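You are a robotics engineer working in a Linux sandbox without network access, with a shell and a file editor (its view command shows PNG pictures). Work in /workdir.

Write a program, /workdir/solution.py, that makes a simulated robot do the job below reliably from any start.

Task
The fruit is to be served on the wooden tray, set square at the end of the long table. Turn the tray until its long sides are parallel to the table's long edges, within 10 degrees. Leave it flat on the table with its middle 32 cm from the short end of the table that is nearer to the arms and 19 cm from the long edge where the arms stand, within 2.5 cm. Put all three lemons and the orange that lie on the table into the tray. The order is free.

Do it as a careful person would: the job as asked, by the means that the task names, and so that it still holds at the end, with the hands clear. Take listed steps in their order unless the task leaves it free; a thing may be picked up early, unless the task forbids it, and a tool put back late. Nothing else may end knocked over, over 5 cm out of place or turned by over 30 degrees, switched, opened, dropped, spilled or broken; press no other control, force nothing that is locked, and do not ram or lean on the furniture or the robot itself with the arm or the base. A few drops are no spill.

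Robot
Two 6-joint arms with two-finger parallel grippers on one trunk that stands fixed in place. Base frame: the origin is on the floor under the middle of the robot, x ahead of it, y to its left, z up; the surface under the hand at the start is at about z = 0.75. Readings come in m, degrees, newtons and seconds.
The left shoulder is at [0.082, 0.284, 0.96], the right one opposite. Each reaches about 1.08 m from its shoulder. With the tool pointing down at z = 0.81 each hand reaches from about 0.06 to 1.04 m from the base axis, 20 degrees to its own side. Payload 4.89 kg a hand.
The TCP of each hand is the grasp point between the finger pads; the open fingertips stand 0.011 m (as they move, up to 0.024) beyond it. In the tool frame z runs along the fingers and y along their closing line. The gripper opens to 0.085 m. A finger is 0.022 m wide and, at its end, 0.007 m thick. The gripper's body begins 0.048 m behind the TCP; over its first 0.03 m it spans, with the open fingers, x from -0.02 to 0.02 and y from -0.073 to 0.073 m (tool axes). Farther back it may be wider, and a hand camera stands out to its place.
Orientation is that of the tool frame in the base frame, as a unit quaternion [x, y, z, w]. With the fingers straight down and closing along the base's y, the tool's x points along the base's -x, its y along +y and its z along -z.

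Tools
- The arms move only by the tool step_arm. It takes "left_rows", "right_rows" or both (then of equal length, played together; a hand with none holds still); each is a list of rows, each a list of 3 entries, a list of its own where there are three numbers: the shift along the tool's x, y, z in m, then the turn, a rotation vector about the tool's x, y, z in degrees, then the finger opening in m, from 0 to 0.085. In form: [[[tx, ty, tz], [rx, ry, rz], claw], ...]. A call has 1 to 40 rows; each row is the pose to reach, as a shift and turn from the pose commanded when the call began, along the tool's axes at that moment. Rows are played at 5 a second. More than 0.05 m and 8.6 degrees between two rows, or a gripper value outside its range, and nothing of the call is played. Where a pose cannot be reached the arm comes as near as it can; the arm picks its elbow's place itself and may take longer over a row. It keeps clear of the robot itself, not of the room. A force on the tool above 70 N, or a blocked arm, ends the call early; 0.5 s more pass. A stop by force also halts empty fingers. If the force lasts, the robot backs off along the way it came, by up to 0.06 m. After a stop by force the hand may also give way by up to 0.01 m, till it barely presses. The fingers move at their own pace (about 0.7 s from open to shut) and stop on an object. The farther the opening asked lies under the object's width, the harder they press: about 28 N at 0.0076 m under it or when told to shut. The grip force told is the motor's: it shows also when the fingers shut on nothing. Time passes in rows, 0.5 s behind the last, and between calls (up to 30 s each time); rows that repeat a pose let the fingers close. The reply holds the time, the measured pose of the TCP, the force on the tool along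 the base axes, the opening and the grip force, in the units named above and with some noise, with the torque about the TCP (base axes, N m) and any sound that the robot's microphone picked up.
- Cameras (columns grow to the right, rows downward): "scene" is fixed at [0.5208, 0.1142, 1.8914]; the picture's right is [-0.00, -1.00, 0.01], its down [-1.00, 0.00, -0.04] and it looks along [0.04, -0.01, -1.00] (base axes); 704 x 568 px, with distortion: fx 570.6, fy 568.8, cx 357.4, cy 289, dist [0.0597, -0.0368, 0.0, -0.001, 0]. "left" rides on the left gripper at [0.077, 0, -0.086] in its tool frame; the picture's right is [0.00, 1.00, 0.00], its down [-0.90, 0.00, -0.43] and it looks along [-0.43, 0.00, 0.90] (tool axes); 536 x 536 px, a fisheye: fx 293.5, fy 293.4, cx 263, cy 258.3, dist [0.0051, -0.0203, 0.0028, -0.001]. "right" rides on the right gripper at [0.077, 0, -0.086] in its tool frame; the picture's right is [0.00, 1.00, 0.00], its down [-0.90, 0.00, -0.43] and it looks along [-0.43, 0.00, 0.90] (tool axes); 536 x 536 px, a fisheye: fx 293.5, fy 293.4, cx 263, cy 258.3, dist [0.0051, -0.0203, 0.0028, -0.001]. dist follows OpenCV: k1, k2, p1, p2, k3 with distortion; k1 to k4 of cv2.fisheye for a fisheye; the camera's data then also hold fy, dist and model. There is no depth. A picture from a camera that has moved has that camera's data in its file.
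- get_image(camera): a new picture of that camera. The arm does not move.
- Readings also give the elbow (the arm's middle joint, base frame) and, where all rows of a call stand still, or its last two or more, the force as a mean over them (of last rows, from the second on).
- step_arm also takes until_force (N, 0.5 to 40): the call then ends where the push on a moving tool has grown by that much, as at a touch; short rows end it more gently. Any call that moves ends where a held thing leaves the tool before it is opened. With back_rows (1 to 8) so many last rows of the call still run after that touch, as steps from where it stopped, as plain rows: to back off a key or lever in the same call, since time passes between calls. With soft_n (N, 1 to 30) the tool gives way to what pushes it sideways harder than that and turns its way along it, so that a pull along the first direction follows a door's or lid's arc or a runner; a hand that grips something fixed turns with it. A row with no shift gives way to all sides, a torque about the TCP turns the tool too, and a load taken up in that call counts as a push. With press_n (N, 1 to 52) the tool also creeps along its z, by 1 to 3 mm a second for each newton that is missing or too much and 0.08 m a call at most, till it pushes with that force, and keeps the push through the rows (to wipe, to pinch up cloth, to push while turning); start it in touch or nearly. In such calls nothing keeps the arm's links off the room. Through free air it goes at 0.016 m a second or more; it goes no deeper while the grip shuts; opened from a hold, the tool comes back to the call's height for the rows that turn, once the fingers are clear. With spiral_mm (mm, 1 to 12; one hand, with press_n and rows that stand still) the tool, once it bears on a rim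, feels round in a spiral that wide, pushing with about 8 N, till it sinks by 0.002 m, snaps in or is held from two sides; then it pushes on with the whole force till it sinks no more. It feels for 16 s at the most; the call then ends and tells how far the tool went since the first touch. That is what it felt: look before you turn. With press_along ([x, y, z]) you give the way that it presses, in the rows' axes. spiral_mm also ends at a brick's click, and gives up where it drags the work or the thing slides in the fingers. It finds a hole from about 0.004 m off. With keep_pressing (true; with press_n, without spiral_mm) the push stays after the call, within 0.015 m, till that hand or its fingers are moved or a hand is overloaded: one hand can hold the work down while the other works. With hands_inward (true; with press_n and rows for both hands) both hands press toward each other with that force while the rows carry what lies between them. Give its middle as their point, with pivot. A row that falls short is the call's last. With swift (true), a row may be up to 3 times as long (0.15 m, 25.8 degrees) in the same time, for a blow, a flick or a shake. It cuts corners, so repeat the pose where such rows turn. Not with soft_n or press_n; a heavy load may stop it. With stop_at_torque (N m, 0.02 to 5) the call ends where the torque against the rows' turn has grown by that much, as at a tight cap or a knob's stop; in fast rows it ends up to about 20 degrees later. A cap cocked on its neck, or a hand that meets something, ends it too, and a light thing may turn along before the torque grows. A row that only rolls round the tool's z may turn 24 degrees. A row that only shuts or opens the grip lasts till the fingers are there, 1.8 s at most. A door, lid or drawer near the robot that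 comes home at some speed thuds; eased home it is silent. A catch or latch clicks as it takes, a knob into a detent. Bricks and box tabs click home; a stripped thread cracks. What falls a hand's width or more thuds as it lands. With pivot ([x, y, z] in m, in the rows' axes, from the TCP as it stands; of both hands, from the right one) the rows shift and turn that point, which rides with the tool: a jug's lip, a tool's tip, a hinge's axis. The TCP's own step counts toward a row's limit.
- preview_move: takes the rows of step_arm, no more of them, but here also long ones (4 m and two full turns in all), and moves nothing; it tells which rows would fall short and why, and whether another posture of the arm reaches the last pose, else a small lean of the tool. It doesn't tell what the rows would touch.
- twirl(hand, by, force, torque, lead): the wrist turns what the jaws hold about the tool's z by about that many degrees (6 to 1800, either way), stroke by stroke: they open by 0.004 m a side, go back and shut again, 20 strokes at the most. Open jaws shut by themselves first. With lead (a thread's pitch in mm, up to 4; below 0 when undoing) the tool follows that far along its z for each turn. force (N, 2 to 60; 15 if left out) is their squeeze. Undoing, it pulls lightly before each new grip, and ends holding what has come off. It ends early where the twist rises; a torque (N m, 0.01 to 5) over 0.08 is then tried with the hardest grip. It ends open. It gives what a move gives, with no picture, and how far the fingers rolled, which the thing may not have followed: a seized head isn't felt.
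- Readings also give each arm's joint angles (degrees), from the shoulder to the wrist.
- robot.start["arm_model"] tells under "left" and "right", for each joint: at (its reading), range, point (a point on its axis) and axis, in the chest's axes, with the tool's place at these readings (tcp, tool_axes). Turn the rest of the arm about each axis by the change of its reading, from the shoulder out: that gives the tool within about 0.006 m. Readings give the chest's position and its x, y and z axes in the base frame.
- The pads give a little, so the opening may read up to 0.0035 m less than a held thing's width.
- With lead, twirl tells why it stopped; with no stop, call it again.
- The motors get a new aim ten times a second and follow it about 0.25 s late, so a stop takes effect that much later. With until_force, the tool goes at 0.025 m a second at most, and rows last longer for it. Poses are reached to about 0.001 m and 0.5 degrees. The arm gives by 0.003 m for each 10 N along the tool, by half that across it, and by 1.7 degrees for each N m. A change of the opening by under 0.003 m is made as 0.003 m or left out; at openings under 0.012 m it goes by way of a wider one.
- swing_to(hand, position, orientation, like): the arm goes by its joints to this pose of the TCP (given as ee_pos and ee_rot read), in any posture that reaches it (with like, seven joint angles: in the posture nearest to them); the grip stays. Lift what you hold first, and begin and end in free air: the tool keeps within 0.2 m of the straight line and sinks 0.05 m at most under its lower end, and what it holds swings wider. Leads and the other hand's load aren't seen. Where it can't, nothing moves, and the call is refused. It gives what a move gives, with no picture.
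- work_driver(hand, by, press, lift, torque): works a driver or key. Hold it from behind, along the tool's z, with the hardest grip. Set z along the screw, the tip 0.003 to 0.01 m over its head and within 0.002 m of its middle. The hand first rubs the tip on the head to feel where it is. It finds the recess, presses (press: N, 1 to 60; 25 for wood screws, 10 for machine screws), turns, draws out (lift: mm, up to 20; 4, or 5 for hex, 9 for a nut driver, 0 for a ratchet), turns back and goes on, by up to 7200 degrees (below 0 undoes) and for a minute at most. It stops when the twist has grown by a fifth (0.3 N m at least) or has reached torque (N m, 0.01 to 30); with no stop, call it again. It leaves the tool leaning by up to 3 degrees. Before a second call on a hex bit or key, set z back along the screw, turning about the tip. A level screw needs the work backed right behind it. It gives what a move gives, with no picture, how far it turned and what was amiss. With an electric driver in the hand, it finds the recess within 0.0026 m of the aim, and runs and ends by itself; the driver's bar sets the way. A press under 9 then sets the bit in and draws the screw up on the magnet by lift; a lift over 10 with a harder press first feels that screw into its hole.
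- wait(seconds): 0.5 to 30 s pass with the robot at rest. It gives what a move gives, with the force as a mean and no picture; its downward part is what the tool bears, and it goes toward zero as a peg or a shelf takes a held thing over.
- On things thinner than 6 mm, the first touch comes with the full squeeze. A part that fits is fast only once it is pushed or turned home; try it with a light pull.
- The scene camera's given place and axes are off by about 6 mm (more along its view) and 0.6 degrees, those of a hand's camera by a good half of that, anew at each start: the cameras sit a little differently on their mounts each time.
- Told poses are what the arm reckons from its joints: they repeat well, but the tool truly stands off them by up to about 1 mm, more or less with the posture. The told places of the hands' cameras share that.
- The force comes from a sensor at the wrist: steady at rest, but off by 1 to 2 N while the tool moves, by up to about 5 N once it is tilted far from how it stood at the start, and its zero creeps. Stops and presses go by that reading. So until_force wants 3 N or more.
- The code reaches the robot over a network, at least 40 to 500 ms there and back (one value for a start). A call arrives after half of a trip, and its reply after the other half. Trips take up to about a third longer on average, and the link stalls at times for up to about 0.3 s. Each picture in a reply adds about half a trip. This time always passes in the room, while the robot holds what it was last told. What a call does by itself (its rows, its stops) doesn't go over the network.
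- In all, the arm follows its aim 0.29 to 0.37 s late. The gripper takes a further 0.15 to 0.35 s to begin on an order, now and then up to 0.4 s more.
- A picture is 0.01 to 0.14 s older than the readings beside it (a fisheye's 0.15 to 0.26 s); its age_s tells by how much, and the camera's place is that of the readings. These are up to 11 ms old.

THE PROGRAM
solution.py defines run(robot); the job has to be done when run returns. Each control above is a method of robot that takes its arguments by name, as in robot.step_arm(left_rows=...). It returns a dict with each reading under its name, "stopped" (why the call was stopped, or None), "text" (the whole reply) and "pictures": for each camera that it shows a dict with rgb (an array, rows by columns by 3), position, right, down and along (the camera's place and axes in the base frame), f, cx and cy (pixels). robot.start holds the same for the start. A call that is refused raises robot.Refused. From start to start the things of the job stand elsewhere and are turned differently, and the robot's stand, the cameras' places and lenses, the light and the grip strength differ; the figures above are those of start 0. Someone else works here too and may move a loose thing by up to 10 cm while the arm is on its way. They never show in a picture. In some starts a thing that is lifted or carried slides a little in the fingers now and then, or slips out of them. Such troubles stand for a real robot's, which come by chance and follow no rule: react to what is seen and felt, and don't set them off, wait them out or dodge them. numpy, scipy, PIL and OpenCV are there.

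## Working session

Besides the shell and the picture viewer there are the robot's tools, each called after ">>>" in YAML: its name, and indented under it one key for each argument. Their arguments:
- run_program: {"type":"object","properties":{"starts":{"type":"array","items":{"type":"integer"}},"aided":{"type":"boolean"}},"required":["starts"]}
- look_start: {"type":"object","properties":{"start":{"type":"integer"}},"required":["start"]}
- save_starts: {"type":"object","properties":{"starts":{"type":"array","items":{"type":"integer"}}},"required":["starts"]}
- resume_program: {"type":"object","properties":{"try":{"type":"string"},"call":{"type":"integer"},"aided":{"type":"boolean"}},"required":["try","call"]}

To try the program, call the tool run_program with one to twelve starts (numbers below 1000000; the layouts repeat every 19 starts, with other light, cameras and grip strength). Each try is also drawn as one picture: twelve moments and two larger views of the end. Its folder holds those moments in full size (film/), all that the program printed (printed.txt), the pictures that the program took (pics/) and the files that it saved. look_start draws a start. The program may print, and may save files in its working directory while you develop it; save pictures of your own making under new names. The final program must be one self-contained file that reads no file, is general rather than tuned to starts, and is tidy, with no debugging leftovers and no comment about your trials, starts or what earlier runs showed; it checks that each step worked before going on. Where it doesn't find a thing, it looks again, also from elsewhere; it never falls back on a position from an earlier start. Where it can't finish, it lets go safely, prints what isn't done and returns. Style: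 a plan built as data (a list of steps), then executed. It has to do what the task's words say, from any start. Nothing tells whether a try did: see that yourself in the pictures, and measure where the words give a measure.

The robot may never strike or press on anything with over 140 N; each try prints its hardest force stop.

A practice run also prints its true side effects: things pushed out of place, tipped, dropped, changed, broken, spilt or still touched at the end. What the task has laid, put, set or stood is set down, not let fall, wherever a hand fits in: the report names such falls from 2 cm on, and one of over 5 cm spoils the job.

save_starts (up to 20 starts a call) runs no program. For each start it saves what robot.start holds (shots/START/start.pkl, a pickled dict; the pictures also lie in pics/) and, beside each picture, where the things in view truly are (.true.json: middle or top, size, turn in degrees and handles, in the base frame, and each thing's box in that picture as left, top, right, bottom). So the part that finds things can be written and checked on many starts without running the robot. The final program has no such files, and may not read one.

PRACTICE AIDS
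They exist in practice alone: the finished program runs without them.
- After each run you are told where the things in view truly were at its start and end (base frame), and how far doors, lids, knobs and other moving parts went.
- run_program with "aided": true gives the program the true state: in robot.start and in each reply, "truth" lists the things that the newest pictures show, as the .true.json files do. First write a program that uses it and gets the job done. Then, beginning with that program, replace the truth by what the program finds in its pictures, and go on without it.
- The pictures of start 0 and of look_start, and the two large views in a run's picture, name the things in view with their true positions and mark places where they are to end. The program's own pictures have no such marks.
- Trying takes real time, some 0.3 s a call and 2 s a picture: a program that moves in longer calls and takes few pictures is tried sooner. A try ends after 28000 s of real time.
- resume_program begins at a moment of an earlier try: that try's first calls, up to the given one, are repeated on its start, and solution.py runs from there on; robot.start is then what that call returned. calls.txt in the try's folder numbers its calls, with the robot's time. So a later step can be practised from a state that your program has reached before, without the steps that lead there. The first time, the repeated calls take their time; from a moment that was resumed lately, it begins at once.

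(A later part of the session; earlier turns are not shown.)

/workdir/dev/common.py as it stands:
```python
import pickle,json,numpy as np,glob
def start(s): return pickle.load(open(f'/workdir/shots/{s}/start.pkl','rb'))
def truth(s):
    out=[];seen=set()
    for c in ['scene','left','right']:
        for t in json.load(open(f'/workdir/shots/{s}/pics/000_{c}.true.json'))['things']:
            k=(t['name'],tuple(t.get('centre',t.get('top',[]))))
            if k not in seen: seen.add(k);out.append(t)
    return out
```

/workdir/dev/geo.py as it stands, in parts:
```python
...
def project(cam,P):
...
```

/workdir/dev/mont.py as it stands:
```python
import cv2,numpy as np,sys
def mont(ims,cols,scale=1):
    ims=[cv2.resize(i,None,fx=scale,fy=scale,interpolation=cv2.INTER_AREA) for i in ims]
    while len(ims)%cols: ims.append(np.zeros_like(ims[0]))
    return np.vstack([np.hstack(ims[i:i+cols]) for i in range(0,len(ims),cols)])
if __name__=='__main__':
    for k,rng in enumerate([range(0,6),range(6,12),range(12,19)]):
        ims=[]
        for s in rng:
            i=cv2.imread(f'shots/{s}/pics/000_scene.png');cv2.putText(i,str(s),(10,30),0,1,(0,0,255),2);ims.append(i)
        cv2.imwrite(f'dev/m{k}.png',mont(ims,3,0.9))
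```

```bash
cd /workdir; ls runs/003_start0 runs/003_start0/pics; head -c 3000 runs/003_start0/printed.txt; python3 - <<'E'
import sys,pickle; sys.path.insert(0,'dev')
from mont import *
S=pickle.load(open('runs/003_start0/shots.pkl','rb'))
cv2.imwrite('dev/a.png',mont([s[2]['rgb'][...,::-1] for s in S if s[1]!='scene'],4,0.9))
E
```

```text
runs/003_start0:
calls.txt
film
film.png
pics
printed.txt
shots.pkl
solution.py

runs/003_start0/pics:
000_left.json
000_left.png
000_right.json
000_right.png
000_scene.json
000_scene.png
002_left.json
002_left.png
004_right.json
004_right.png
006_right.json
006_right.png
009_right.json
009_right.png
011_right.json
011_right.png
015_left.json
015_left.png
017_left.json
017_left.png
019_left.json
019_left.png
022_left.json
022_left.png
024_left.json
024_left.png
029_left.json
029_left.png
041_left.json
041_left.png
044_scene.json
044_scene.png
left [0.66 0.42 1.05] -> [0.6601, 0.4204, 1.05] [-0.2, 0.1, 0.1] 0.0851 0.1 None [] 1.3
right [ 0.6  -0.2   1.05] -> [0.5999, -0.2003, 1.0496] [0.5, -0.4, 0.1] 0.0851 0.0 None [] 1.3
time: 1.3
left_ee_pos: [0.6601, 0.4204, 1.05]
left_ee_rot: [0.001, 1.0, -0.001, -0.001]
left_ft_force: [-0.2, 0.1, 0.1]
left_wrist_torque: [-0.02, -0.04, 0.0]
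left_finger_gap: 0.0851
left_grasp_force: 0.1
left_joint angles: [-13.0, 13.8, 0.0, 88.0, 101.7, 90.0, -13.0]
left_elbow: [0.161, 0.436, 1.3731]
right_ee_pos: [0.5999, -0.2003, 1.0496]
right_ee_rot: [0.0, 1.0, -0.001, 0.001]
right_ft_force: [0.5, -0.4, 0.1]
right_wrist_torque: [0.08, 0.07, 0.0]
right_finger_gap: 0.0851
right_grasp_force: 0.0
right_joint angles: [8.9, 11.4, 0.0, 91.1, 102.6, 90.1, 8.9]
right_elbow: [0.1418, -0.4, 1.377]
left joints allow a turn about the tool's z of: [160.0, -180.0]
right joints allow a turn about the tool's z of: [160.0, -180.0]
chest position: [0.0001, 0.0002, 0.9599]
chest axes: [[1.0, 0.0, 0.0], [0.0, 1.0, 0.0], [0.0, 0.0, 1.0]]
dict_keys(['stopped', 'text', 'time', 'left_ee_pos', 'left_ee_rot', 'left_ft_force', 'left_wrist_torque', 'left_finger_gap', 'left_grasp_force', 'left_joint angles', 'left_elbow', 'right_ee_pos', 'right_ee_rot', 'right_ft_force', 'right_wrist_torque', 'right_finger_gap', 'right_grasp_force', 'right_joint angles', 'right_elbow', "left joints allow a turn about the tool's z of", "right joints allow a turn about the tool's z of", 'chest position', 'chest axes', 'truth', 'pictures'])
taken dict_keys(['stopped', 'text', 'taken', 'truth', 'pictures'])
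right [ 0.62 -0.2   1.02] -> [0.6199, -0.1993, 1.0213] [-1.5, -0.8, 0.7] 0.0851 0.0 None [] 3.0
right [ 0.62 -0.1   1.  ] -> [0.6199, -0.0995, 0.9988] [-1.1, -0.8, 0.6] 0.0851 0.1 None [] 4.7
right [ 0.66 -0.1   0.95] -> [0.6606, -0.1007, 0.9504] [-1.7, -1.2, 0.9] 0.0851 0.1 None [] 6.0
right [ 0.66 -0.25  0.97] -> [0.6591, -0.25, 0.9701] [-1.2, -1.0, -0.3] 0.0851 0.1 None [] 7.6
right [ 0.55 -0.3   1.05] -> [0.5501, -0.2997, 1.0496] [0.1, 0.9, -0.4] 0.0851 0.1 None [] 9.7
left [0.75 0.2  1.  ] -> [0.7503, 0.1993, 0.9997] [-2.1, 0.3, 1.4] 0.0851 0.1 None [] 12.6
left [0.85 0.25 0.97] -> [0.8497, 0.2509, 0.9699] [-3.1, 0.6, 1.2] 0.0851 0.1 None [] 14.2
left [0.65 0.1  0.95] -> [0.6506, 0.0991, 0.9499] [-2.0, 0.1, 1.3] 0.0851 0.1 None [] 16.4
left [0.7  0.62 1.  ] -> [0.7013, 0.6196, 0.9995] [0.0, -0.4, -0.4] 0.0851 0.1 None [] 20.1
left [0.6  0.7  0.95] -> [0.5998, 0.6999, 0.9506] [0.2, -0.4, 0.5] 0.0 21.3 None [] 21.9
left [0.56 0.66 0.8 ] -> [0.5604, 0.6599, 0.8006] [-0.1, -0.1, 0.4] 0.0 20.9 None [] 23.7
left [0.56  0.66  0.755] -> [0.5602, 0.6597, 0.7548] [0.0, -0.3, 0.6] 0.0 20.8 None [] 26.3
left [0.56  0.56  0.755] -> [0.5598, 0.5924, 0.7541] [-0.4, 1.2, -0.1] 0.0 20.8 stopped in row 3 (left hand): the force on the tool changed by as much as was asked; the commanded pose now lies on the row's line, as far along as the tool got [] 30.0
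left [0.56  0.66  0.755] -> [0.5594, 0.6603, 0.7549] [0.1, -0.4, 0.0]
```

View /workdir/dev/a.png

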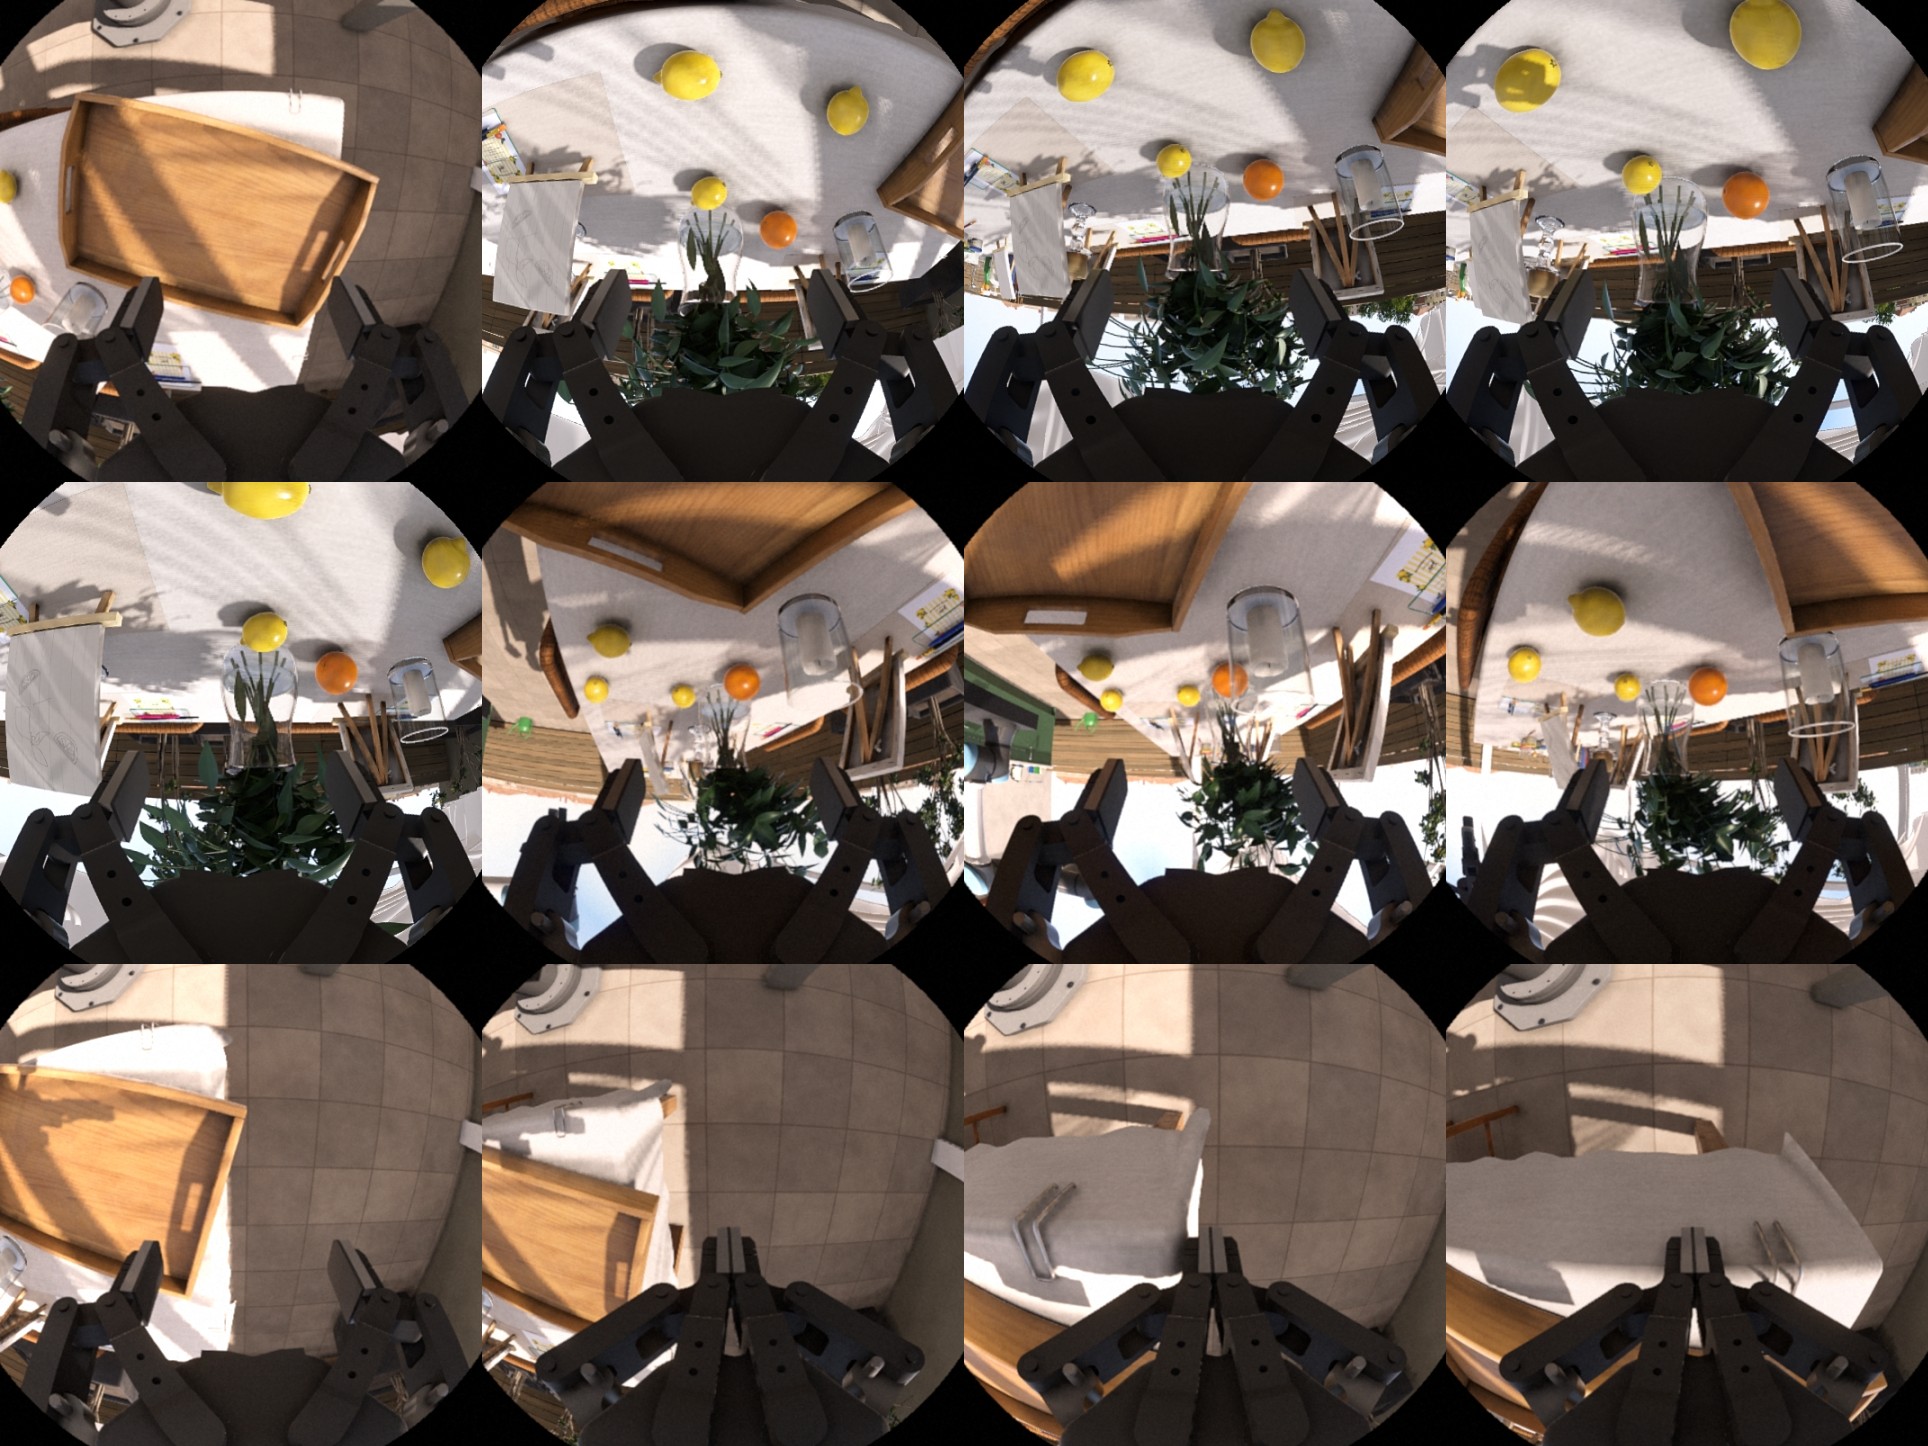

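View /workdir/runs/003_start0/film.png

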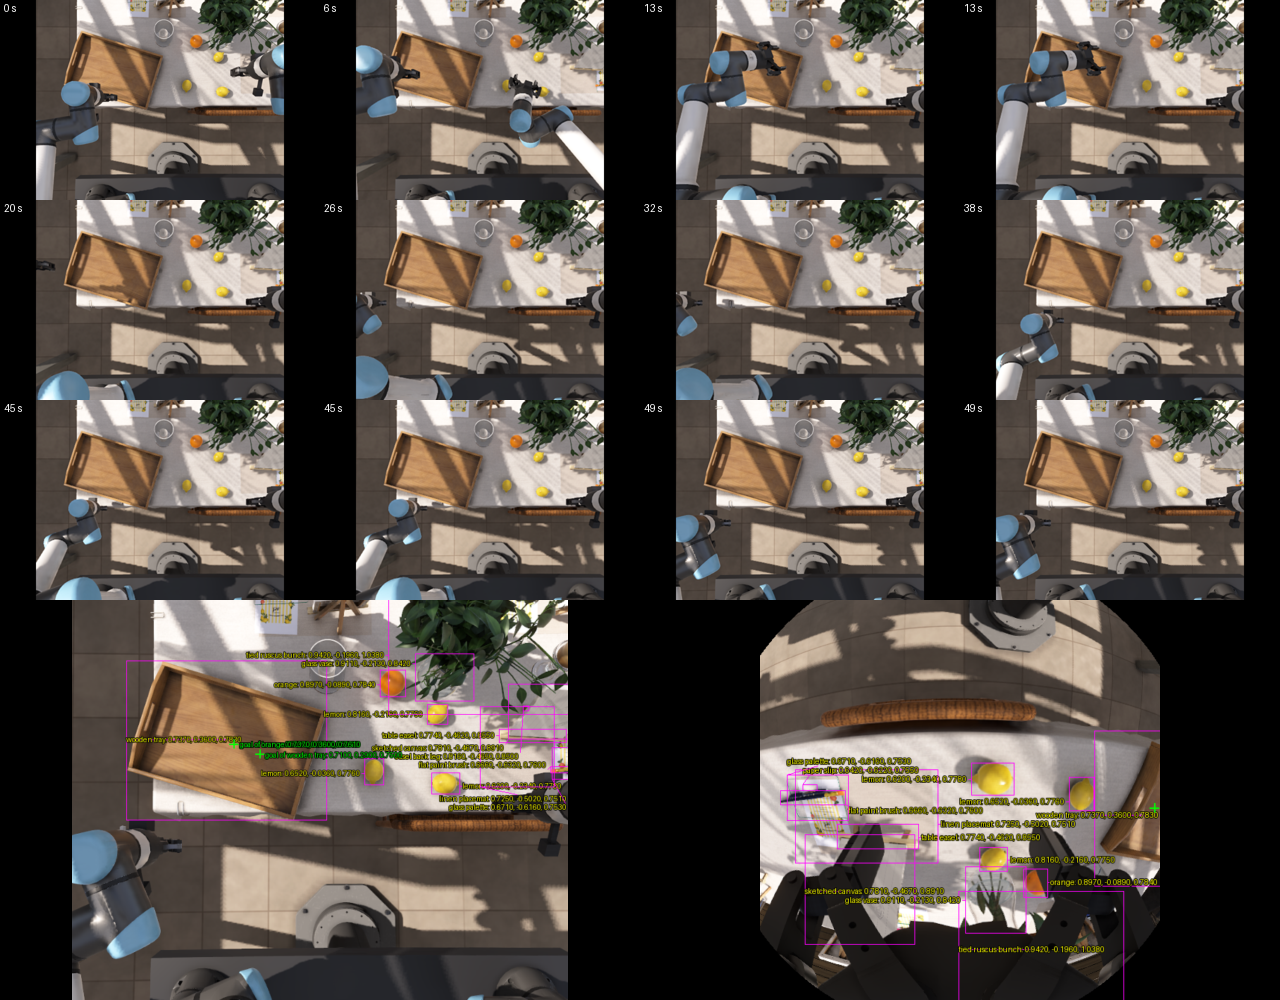

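```bash
cd /workdir; cat > dev/views.py <<'E'
from common import *
def offs(s):
    te=[t for t in truth(s%19) if t['name']=='table end'][0]['top']
    return np.array([0.69-te[0],0.2-te[1],0])
def allviews():
    V=[]
    for s in range(19):
        st=start(s)
        for c in('scene','left','right'):
            cam=dict(st['pictures'][c]);cam['position']=cam['position']+offs(s);V.append((s,c,cam))
    for tag,c,cam,r in pickle.load(open('/workdir/runs/003_start0/shots.pkl','rb')): V.append((-1,c,cam))
    return V
E
python3 - <<'E'
import sys; sys.path.insert(0,'dev')
from views import *; from geo import *; from mont import mont
V=allviews()
def green(rgb):
    f=cv2.GaussianBlur(rgb,(0,0),0.8).astype('f4')+4
    r,g,b=f[...,0],f[...,1],f[...,2]
    return (g>1.08*r)&(g>1.02*b)&(g<150)&(g-r>2.5)
ims=[]
for s,c,cam in V:
    if (s in(0,4,7,10) and c!='left') or (s==-1 and c=='right'):
        im=cam['rgb'].copy();im[green(im)]=(255,0,255);ims.append(cv2.resize(im[...,::-1],(480,440)))
cv2.imwrite('dev/a.png',mont(ims,4))
E
```

```text
(no output)
```

View /workdir/dev/a.png

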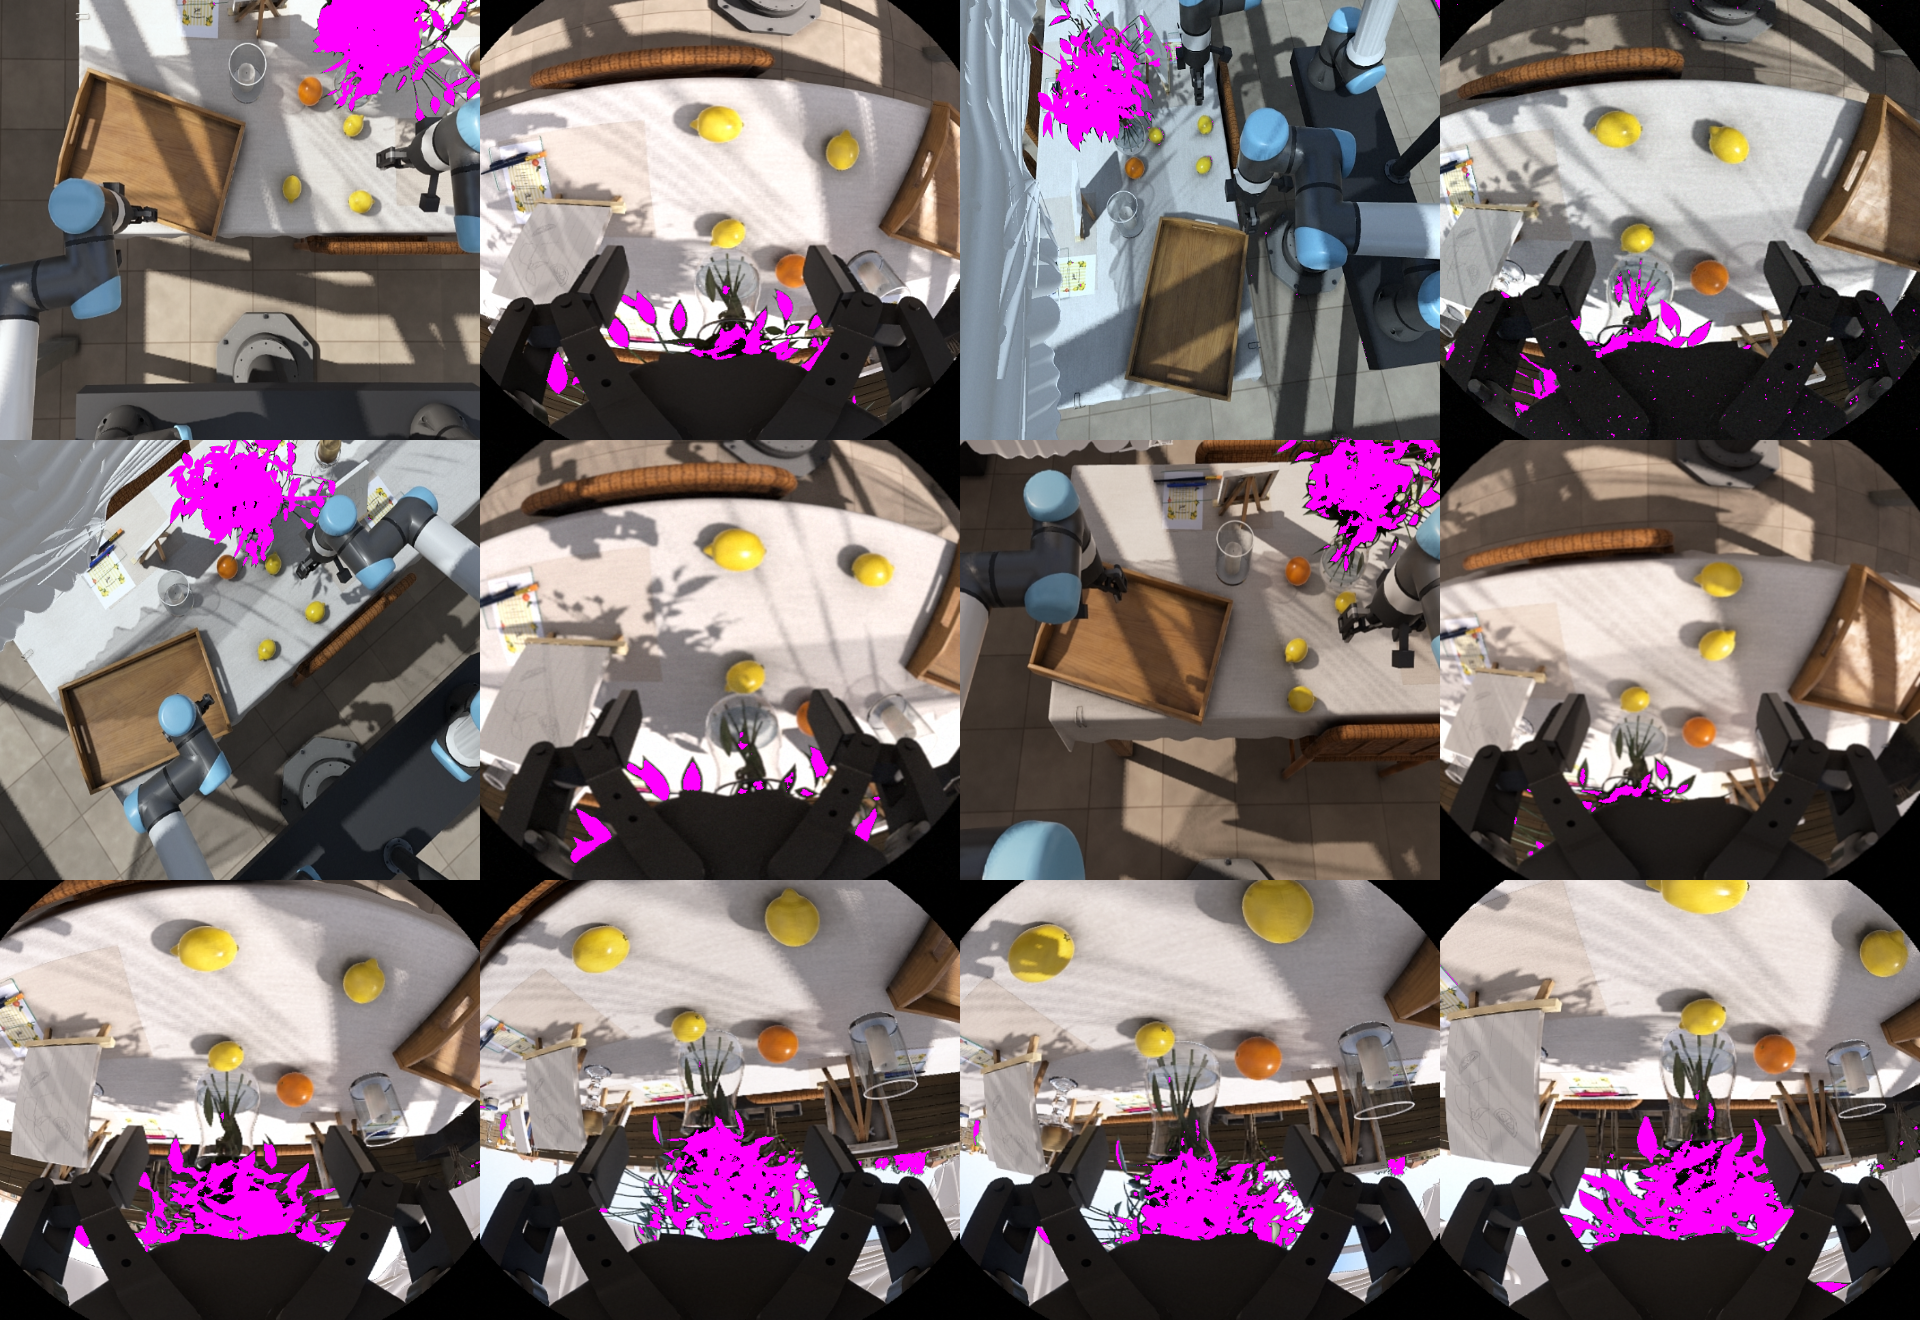

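```bash
cd /workdir; python3 - <<'E'
import sys; sys.path.insert(0,'dev')
from views import *; from geo import *; from mont import mont
V=allviews()
def leaf(rgb):
    f=cv2.GaussianBlur(rgb,(0,0),0.8).astype('f4')+4
    r,g,b=f[...,0],f[...,1],f[...,2]
    return ((g>1.05*r)&(g>0.98*b)&(g<150)&(g-r>2.5))|(f.max(-1)<60)|((b>r*1.15)&(f.max(-1)<255)&(b>g)&False)
r=0.006
xs=np.arange(0.7,1.15,r);ys=np.arange(-0.45,0.06,r);zs=np.arange(0.76,1.35,r)
P=np.stack(np.meshgrid(xs,ys,zs,indexing='ij'),-1).reshape(-1,3).astype('f4')
free=np.zeros(len(P),int)
for s,c,cam in V:
    if c=='left' and s>=0: continue
    m=leaf(cam['rgb']).astype('u1');m=cv2.dilate(m,np.ones((9,9),'u1'))
    u,v,ok=project(cam,P)
    ui=np.clip(u,0,m.shape[1]-1).astype(int);vi=np.clip(v,0,m.shape[0]-1).astype(int)
    free+=ok&(m[vi,ui]==0)
occ=(free<=2).reshape(len(xs),len(ys),len(zs))
np.savez('dev/plant.npz',P=P[occ.ravel()])
ims=[]
for z0 in np.arange(0.78,1.32,0.03):
    sl=occ[:,:,(zs>=z0)&(zs<z0+0.03)].any(-1)
    im=np.dstack([255-sl[::-1,::-1].astype('u1')*200]*3);im=cv2.resize(im,None,fx=4,fy=4,interpolation=0)
    f=lambda x,y:(int((ys[-1]-y)/r*4),int((xs[-1]-x)/r*4))
    for x in(.8,.9,1.0):cv2.line(im,f(x,.1),f(x,-.5),(200,200,200))
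    for y in(-.4,-.3,-.2,-.1,0):cv2.line(im,f(.7,y),f(1.2,y),(200,200,200))
    cv2.circle(im,f(.816,-.216),int(.028/r*4),(0,200,200),2);cv2.circle(im,f(.897,-.089),int(.035/r*4),(0,100,255),2);cv2.circle(im,f(.911,-.213),int(.06/r*4),(255,0,0),1)
    cv2.putText(im,f'{z0:.2f}',(5,20),0,.6,(0,0,255),2);cv2.rectangle(im,(0,0),im.shape[1::-1],0);ims.append(im)
cv2.imwrite('dev/a.png',mont(ims,6,0.9))
# chair
def wick(rgb):
    f=cv2.GaussianBlur(rgb,(0,0),1).astype('f4')+4
    return (f[...,0]>1.55*f[...,2])|(f.max(-1)<55)
xs=np.arange(0.35,0.6,r);ys=np.arange(-0.7,0.1,r);zs=np.arange(0.7,1.0,r)
P=np.stack(np.meshgrid(xs,ys,zs,indexing='ij'),-1).reshape(-1,3).astype('f4');free=np.zeros(len(P),int)
for s,c,cam in V:
    if c=='scene':continue
    m=cv2.dilate(wick(cam['rgb']).astype('u1'),np.ones((5,5),'u1'))
    u,v,ok=project(cam,P)
    free+=ok&(m[np.clip(v,0,m.shape[0]-1).astype(int),np.clip(u,0,m.shape[1]-1).astype(int)]==0)
Q=P[free<=1]
for y in np.arange(-.6,0.05,.05):
    q=Q[abs(Q[:,1]-y)<.025]
    if len(q):print(round(y,2),q.min(0).round(3),q.max(0).round(3))
E
```

```text
-0.6 [ 0.35  -0.622  0.7  ] [ 0.596 -0.58   1.   ]
-0.55 [ 0.35  -0.574  0.7  ] [ 0.596 -0.526  1.   ]
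-0.5 [ 0.35 -0.52  0.7 ] [ 0.56  -0.478  1.   ]
-0.45 [ 0.35  -0.472  0.7  ] [ 0.536 -0.43   1.   ]
-0.4 [ 0.35  -0.424  0.7  ] [ 0.536 -0.376  1.   ]
-0.35 [ 0.482 -0.37   0.7  ] [ 0.536 -0.328  0.838]
-0.3 [ 0.482 -0.322  0.7  ] [ 0.536 -0.28   0.814]
-0.25 [ 0.482 -0.274  0.7  ] [ 0.536 -0.226  0.82 ]
-0.2 [ 0.35 -0.22  0.7 ] [ 0.536 -0.178  1.   ]
-0.15 [ 0.35  -0.172  0.7  ] [ 0.524 -0.13   1.   ]
-0.05 [ 0.35  -0.028  1.   ] [ 0.596 -0.028  1.   ]
0.0 [ 0.35  -0.022  0.994] [0.596 0.02  1.   ]
```

View /workdir/dev/a.png

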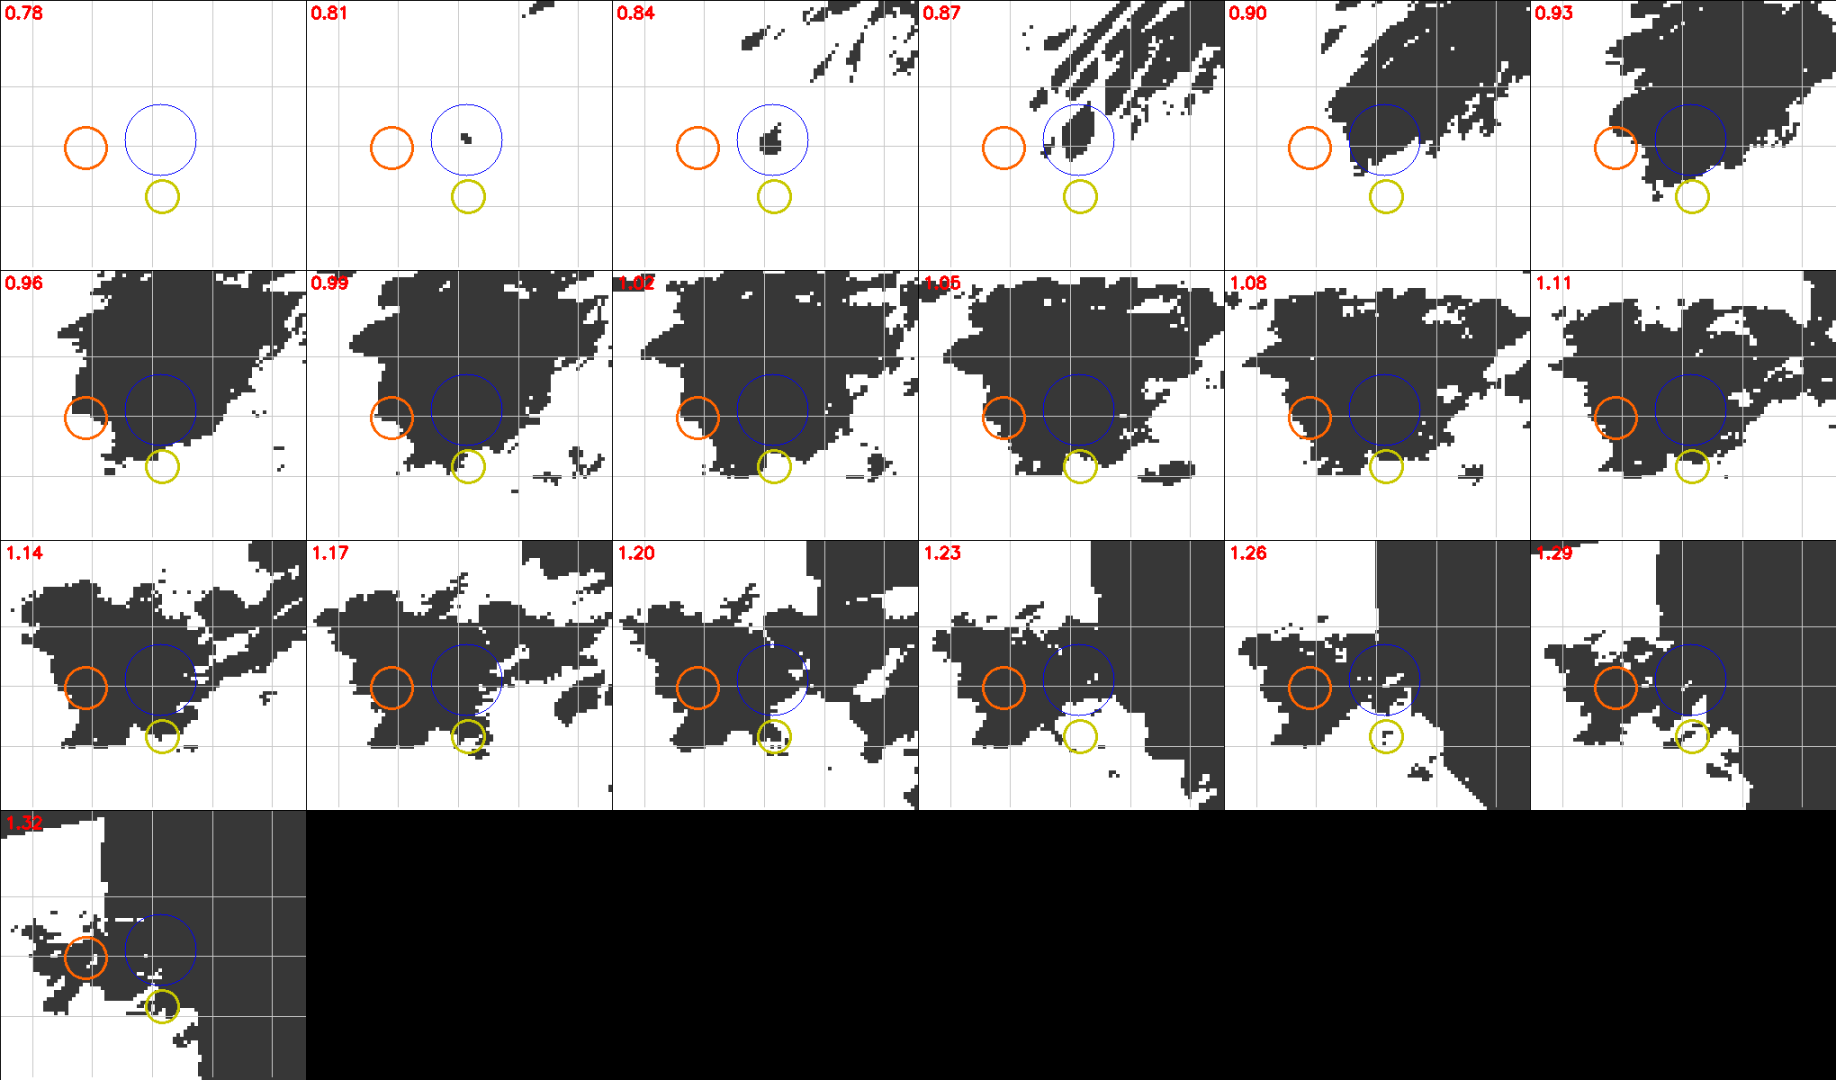

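```bash
cd /workdir; python3 - <<'E'
import sys; sys.path.insert(0,'dev')
from views import *; from geo import *; from mont import mont
V=allviews()
c0=np.array([.737,.36,.75]);a=np.radians(-107);ex=np.array([np.cos(a),np.sin(a),0]);ey=np.array([-np.sin(a),np.cos(a),0]);ez=np.array([0,0,1.])
def plane(cam,o,e1,e2,r1,r2,res=0.0005):
    A=np.arange(*r1,res);B=np.arange(r2[1],r2[0],-res)
    P=o+A[None,:,None]*e1+B[:,None,None]*e2
    u,v,ok=project(cam,P);im=cv2.remap(cam['rgb'],u.astype('f4'),v.astype('f4'),cv2.INTER_CUBIC)[...,::-1].copy()
    for b in np.arange(0,0.08,0.01):cv2.line(im,(0,int((r2[1]-b)/res)),(im.shape[1],int((r2[1]-b)/res)),(255,0,0) if round(b*100)%5 else (0,0,255))
    for q in np.arange(-.25,0.26,0.05):cv2.line(im,(int((q-r1[0])/res),0),(int((q-r1[0])/res),im.shape[0]),(255,0,0))
    return im
E=[v for v in V if v[0]==-1]
get=lambda s,c:[v[2] for v in V if v[0]==s and v[1]==c][0]
ims=[plane(get(4,'right'),c0+ex*.228,ey,ez,(-.24,.24),(-.02,.09)),plane(get(5,'right'),c0+ex*.228,ey,ez,(-.24,.24),(-.02,.09)),
 plane(get(12,'right'),c0+ex*.228,ey,ez,(-.24,.24),(-.02,.09)),plane(E[6][2],c0+ex*.216,ey,ez,(-.24,.24),(-.02,.09)),
 plane(get(16,'left'),c0-ey*.153,ex,ez,(-.24,.24),(-.02,.09)),plane(E[11][2],c0-ey*.153,ex,ez,(-.24,.24),(-.02,.09)),
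 plane(E[9][2],c0-ex*.228,ey,ez,(-.24,.24),(-.02,.09)),plane(get(16,'left'),c0+ey*.142,ex,ez,(-.24,.24),(-.02,.09))]
top=[]
for cam in (E[0][2],get(7,'left')):
    res=0.0005;A=np.arange(-.24,.24,res);B=np.arange(.17,-.17,-res)
    u,v,ok=project(cam,c0+ez*.048+A[None,:,None]*ex+B[:,None,None]*ey);im=cv2.remap(cam['rgb'],u.astype('f4'),v.astype('f4'),cv2.INTER_CUBIC)[...,::-1].copy()
    cv2.rectangle(im,(20,30),(940,650),(255,0,0));top.append(im)
cv2.imwrite('dev/a.png',np.vstack([mont(ims,2),mont(top,2)]))
E
```

```text
(no output)
```

View /workdir/dev/a.png

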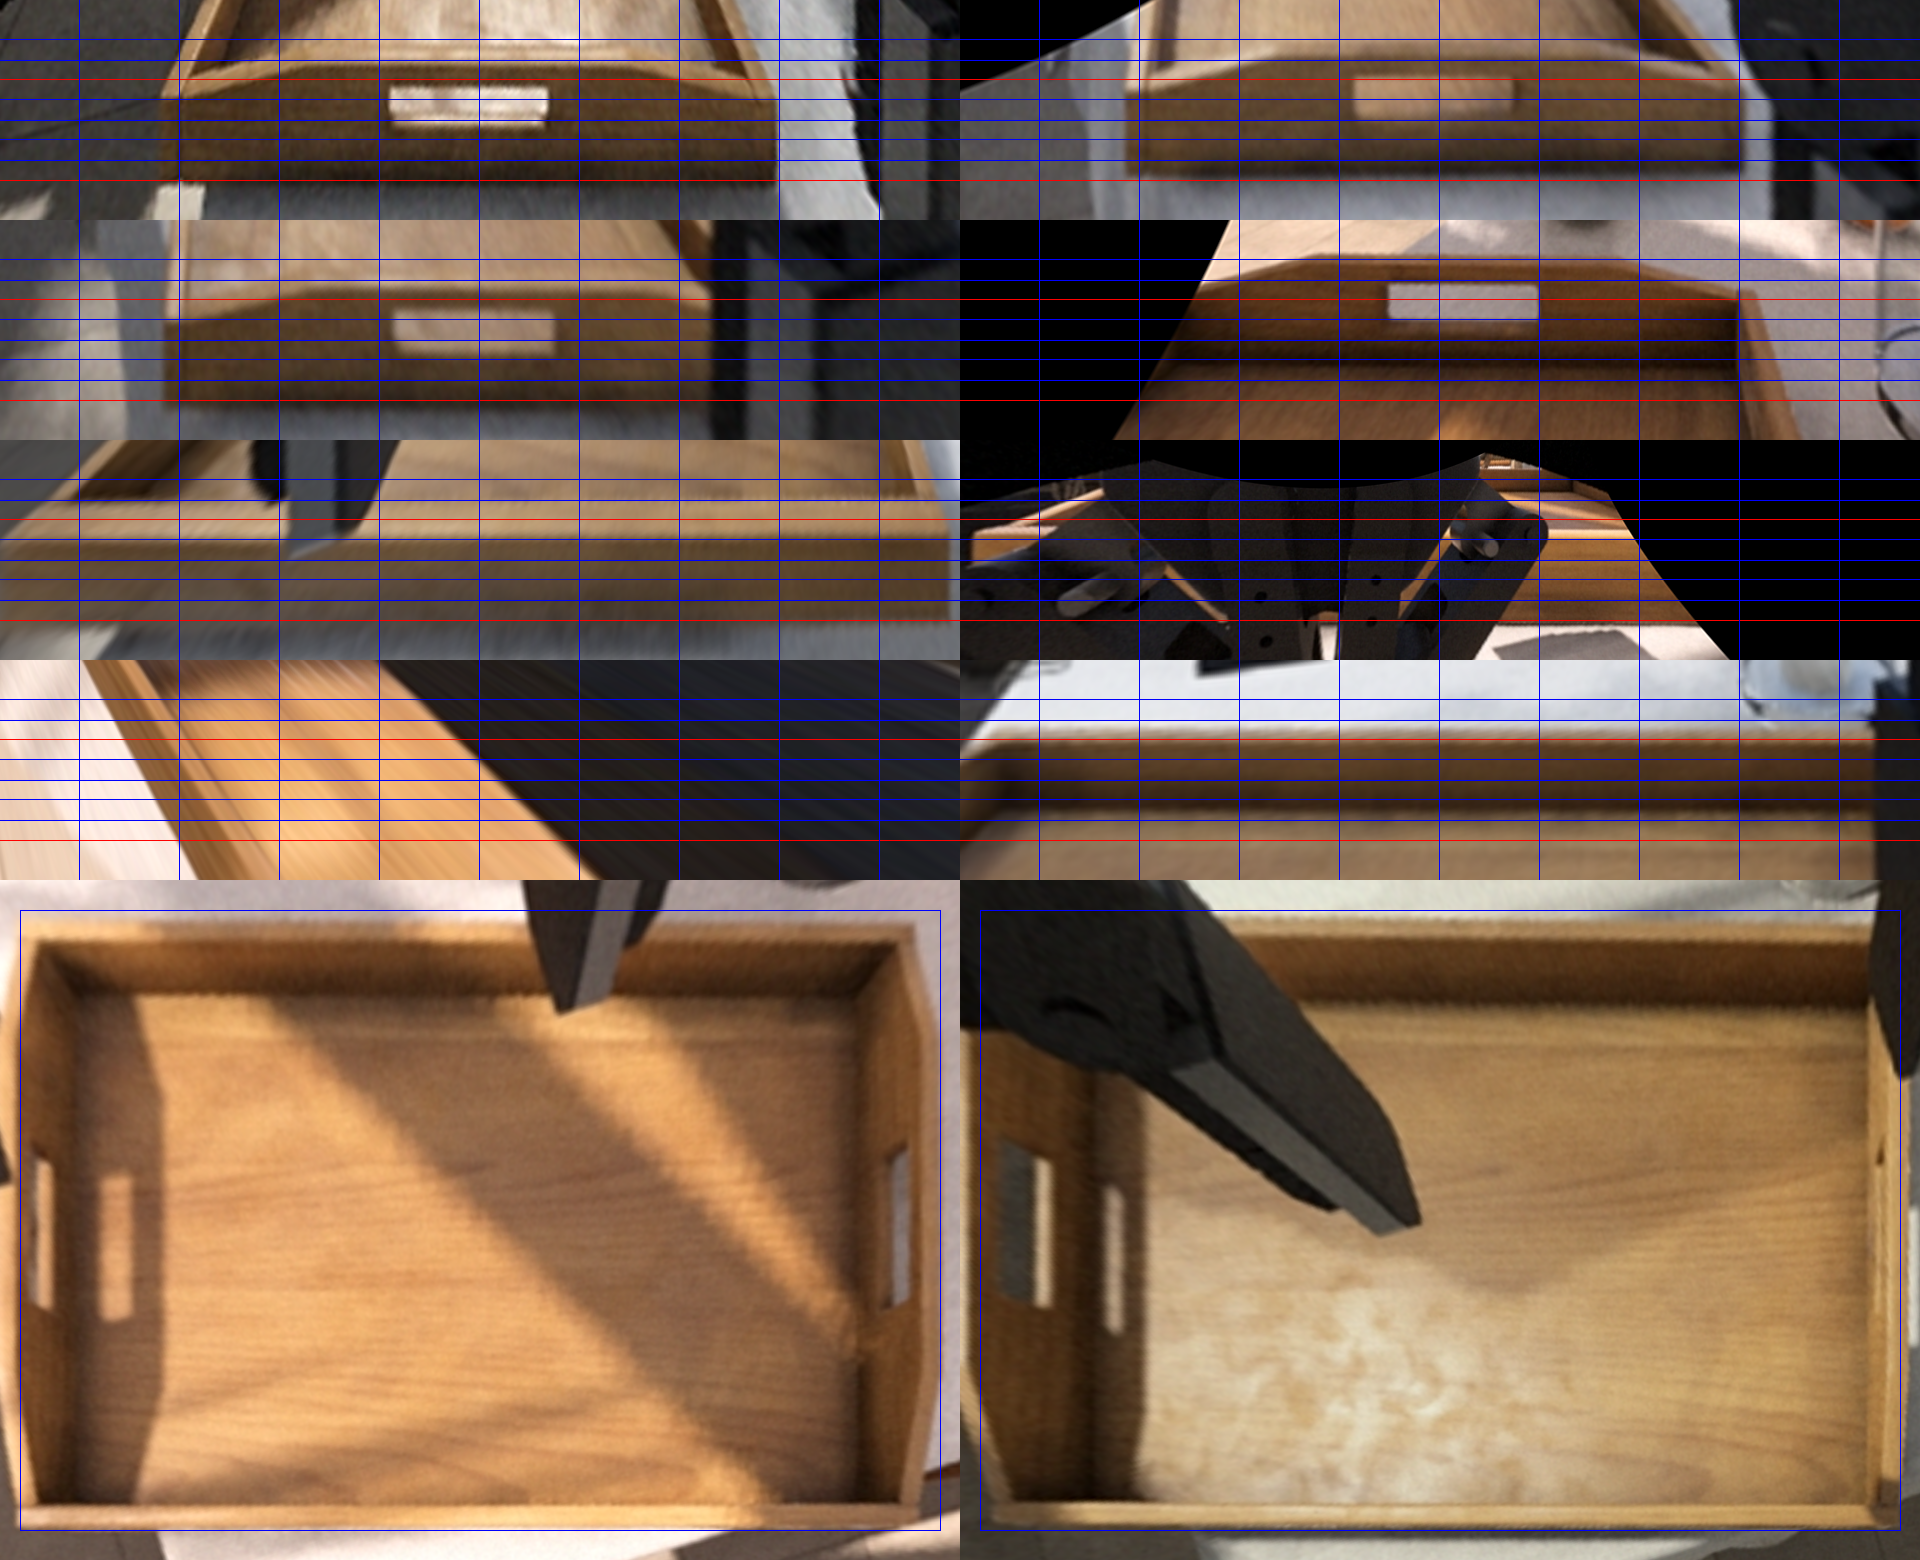

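```bash
cd /workdir; python3 - <<'E'
import sys; sys.path.insert(0,'dev')
from views import *; from geo import *; from mont import mont
V=allviews()
rng=np.random.default_rng(0)
def samp(cam,P):
    u,v,ok=project(cam,P);im=cv2.GaussianBlur(cam['rgb'],(0,0),1)
    return im[v[ok].round().astype(int),u[ok].round().astype(int)].astype(float)
c0=np.array([.737,.36,.75]);a=np.radians(-107);ex=np.array([np.cos(a),np.sin(a),0]);ey=np.array([-np.sin(a),np.cos(a),0])
U=lambda n,*r:np.stack([rng.uniform(a,b,n) for a,b in r],-1)
panels=[]
for wb in(0,1):
  im=np.full((900,950,3),255,'u1')
  for s,c,cam in V:
    if s<0: continue
    cloth=samp(cam,U(150,(.55,1.),(-.33,.0),(.75,.75)))
    img=cam['rgb'][::4,::4].reshape(-1,3).astype(float)+4
    m=(img.min(1)>90)&(img.max(1)<250)&(img.max(1)<1.45*img.min(1));lum=img[m].sum(1);w=np.median(np.log(img[m][lum>np.median(lum)]),0);w-=w.mean()
    if not wb:w*=0
    q=U(150,(-.22,.22),(-.145,.145),(.02,.02))
    S={(160,160,160):cloth,(255,120,0):samp(cam,U(100,(-.1,.4),(-.4,1.),(0,0))),(30,80,140):samp(cam,c0+q[:,:1]*ex+q[:,1:2]*ey+[0,0,.02]),
       (0,0,255):samp(cam,np.array([.897,-.089,.784])+U(40,(-.02,.02),(-.02,.02),(-.02,.02))),(0,200,200):samp(cam,np.array([.816,-.216,.775])+U(40,(-.014,.014),(-.014,.014),(-.014,.014))),
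       (200,0,200):samp(cam,U(40,(.495,.515),(-.4,-.2),(.8,.8))),(0,160,0):samp(cam,U(60,(.88,.98),(-.25,-.15),(1.0,1.1))) if c=='scene' else np.zeros((0,3))}
    for col,px in S.items():
        L=np.log(px+4)-w
        for x,y in zip(L[:,0]-L[:,1],L[:,1]-L[:,2]): cv2.circle(im,(int(300+x*550),int(780-y*280)),1,col,-1)
  for x in np.arange(-.4,1.2,.2):cv2.line(im,(int(300+x*550),0),(int(300+x*550),900),(220,220,220));cv2.putText(im,f'{x:.1f}',(int(300+x*550),895),0,.5,0)
  for y in np.arange(-.25,2.8,.25):cv2.line(im,(0,int(780-y*280)),(950,int(780-y*280)),(220,220,220));cv2.putText(im,f'{y:.2f}',(0,int(780-y*280)),0,.5,0)
  panels.append(im)
cv2.imwrite('dev/a.png',np.hstack(panels))
E
```

```text
(no output)
```

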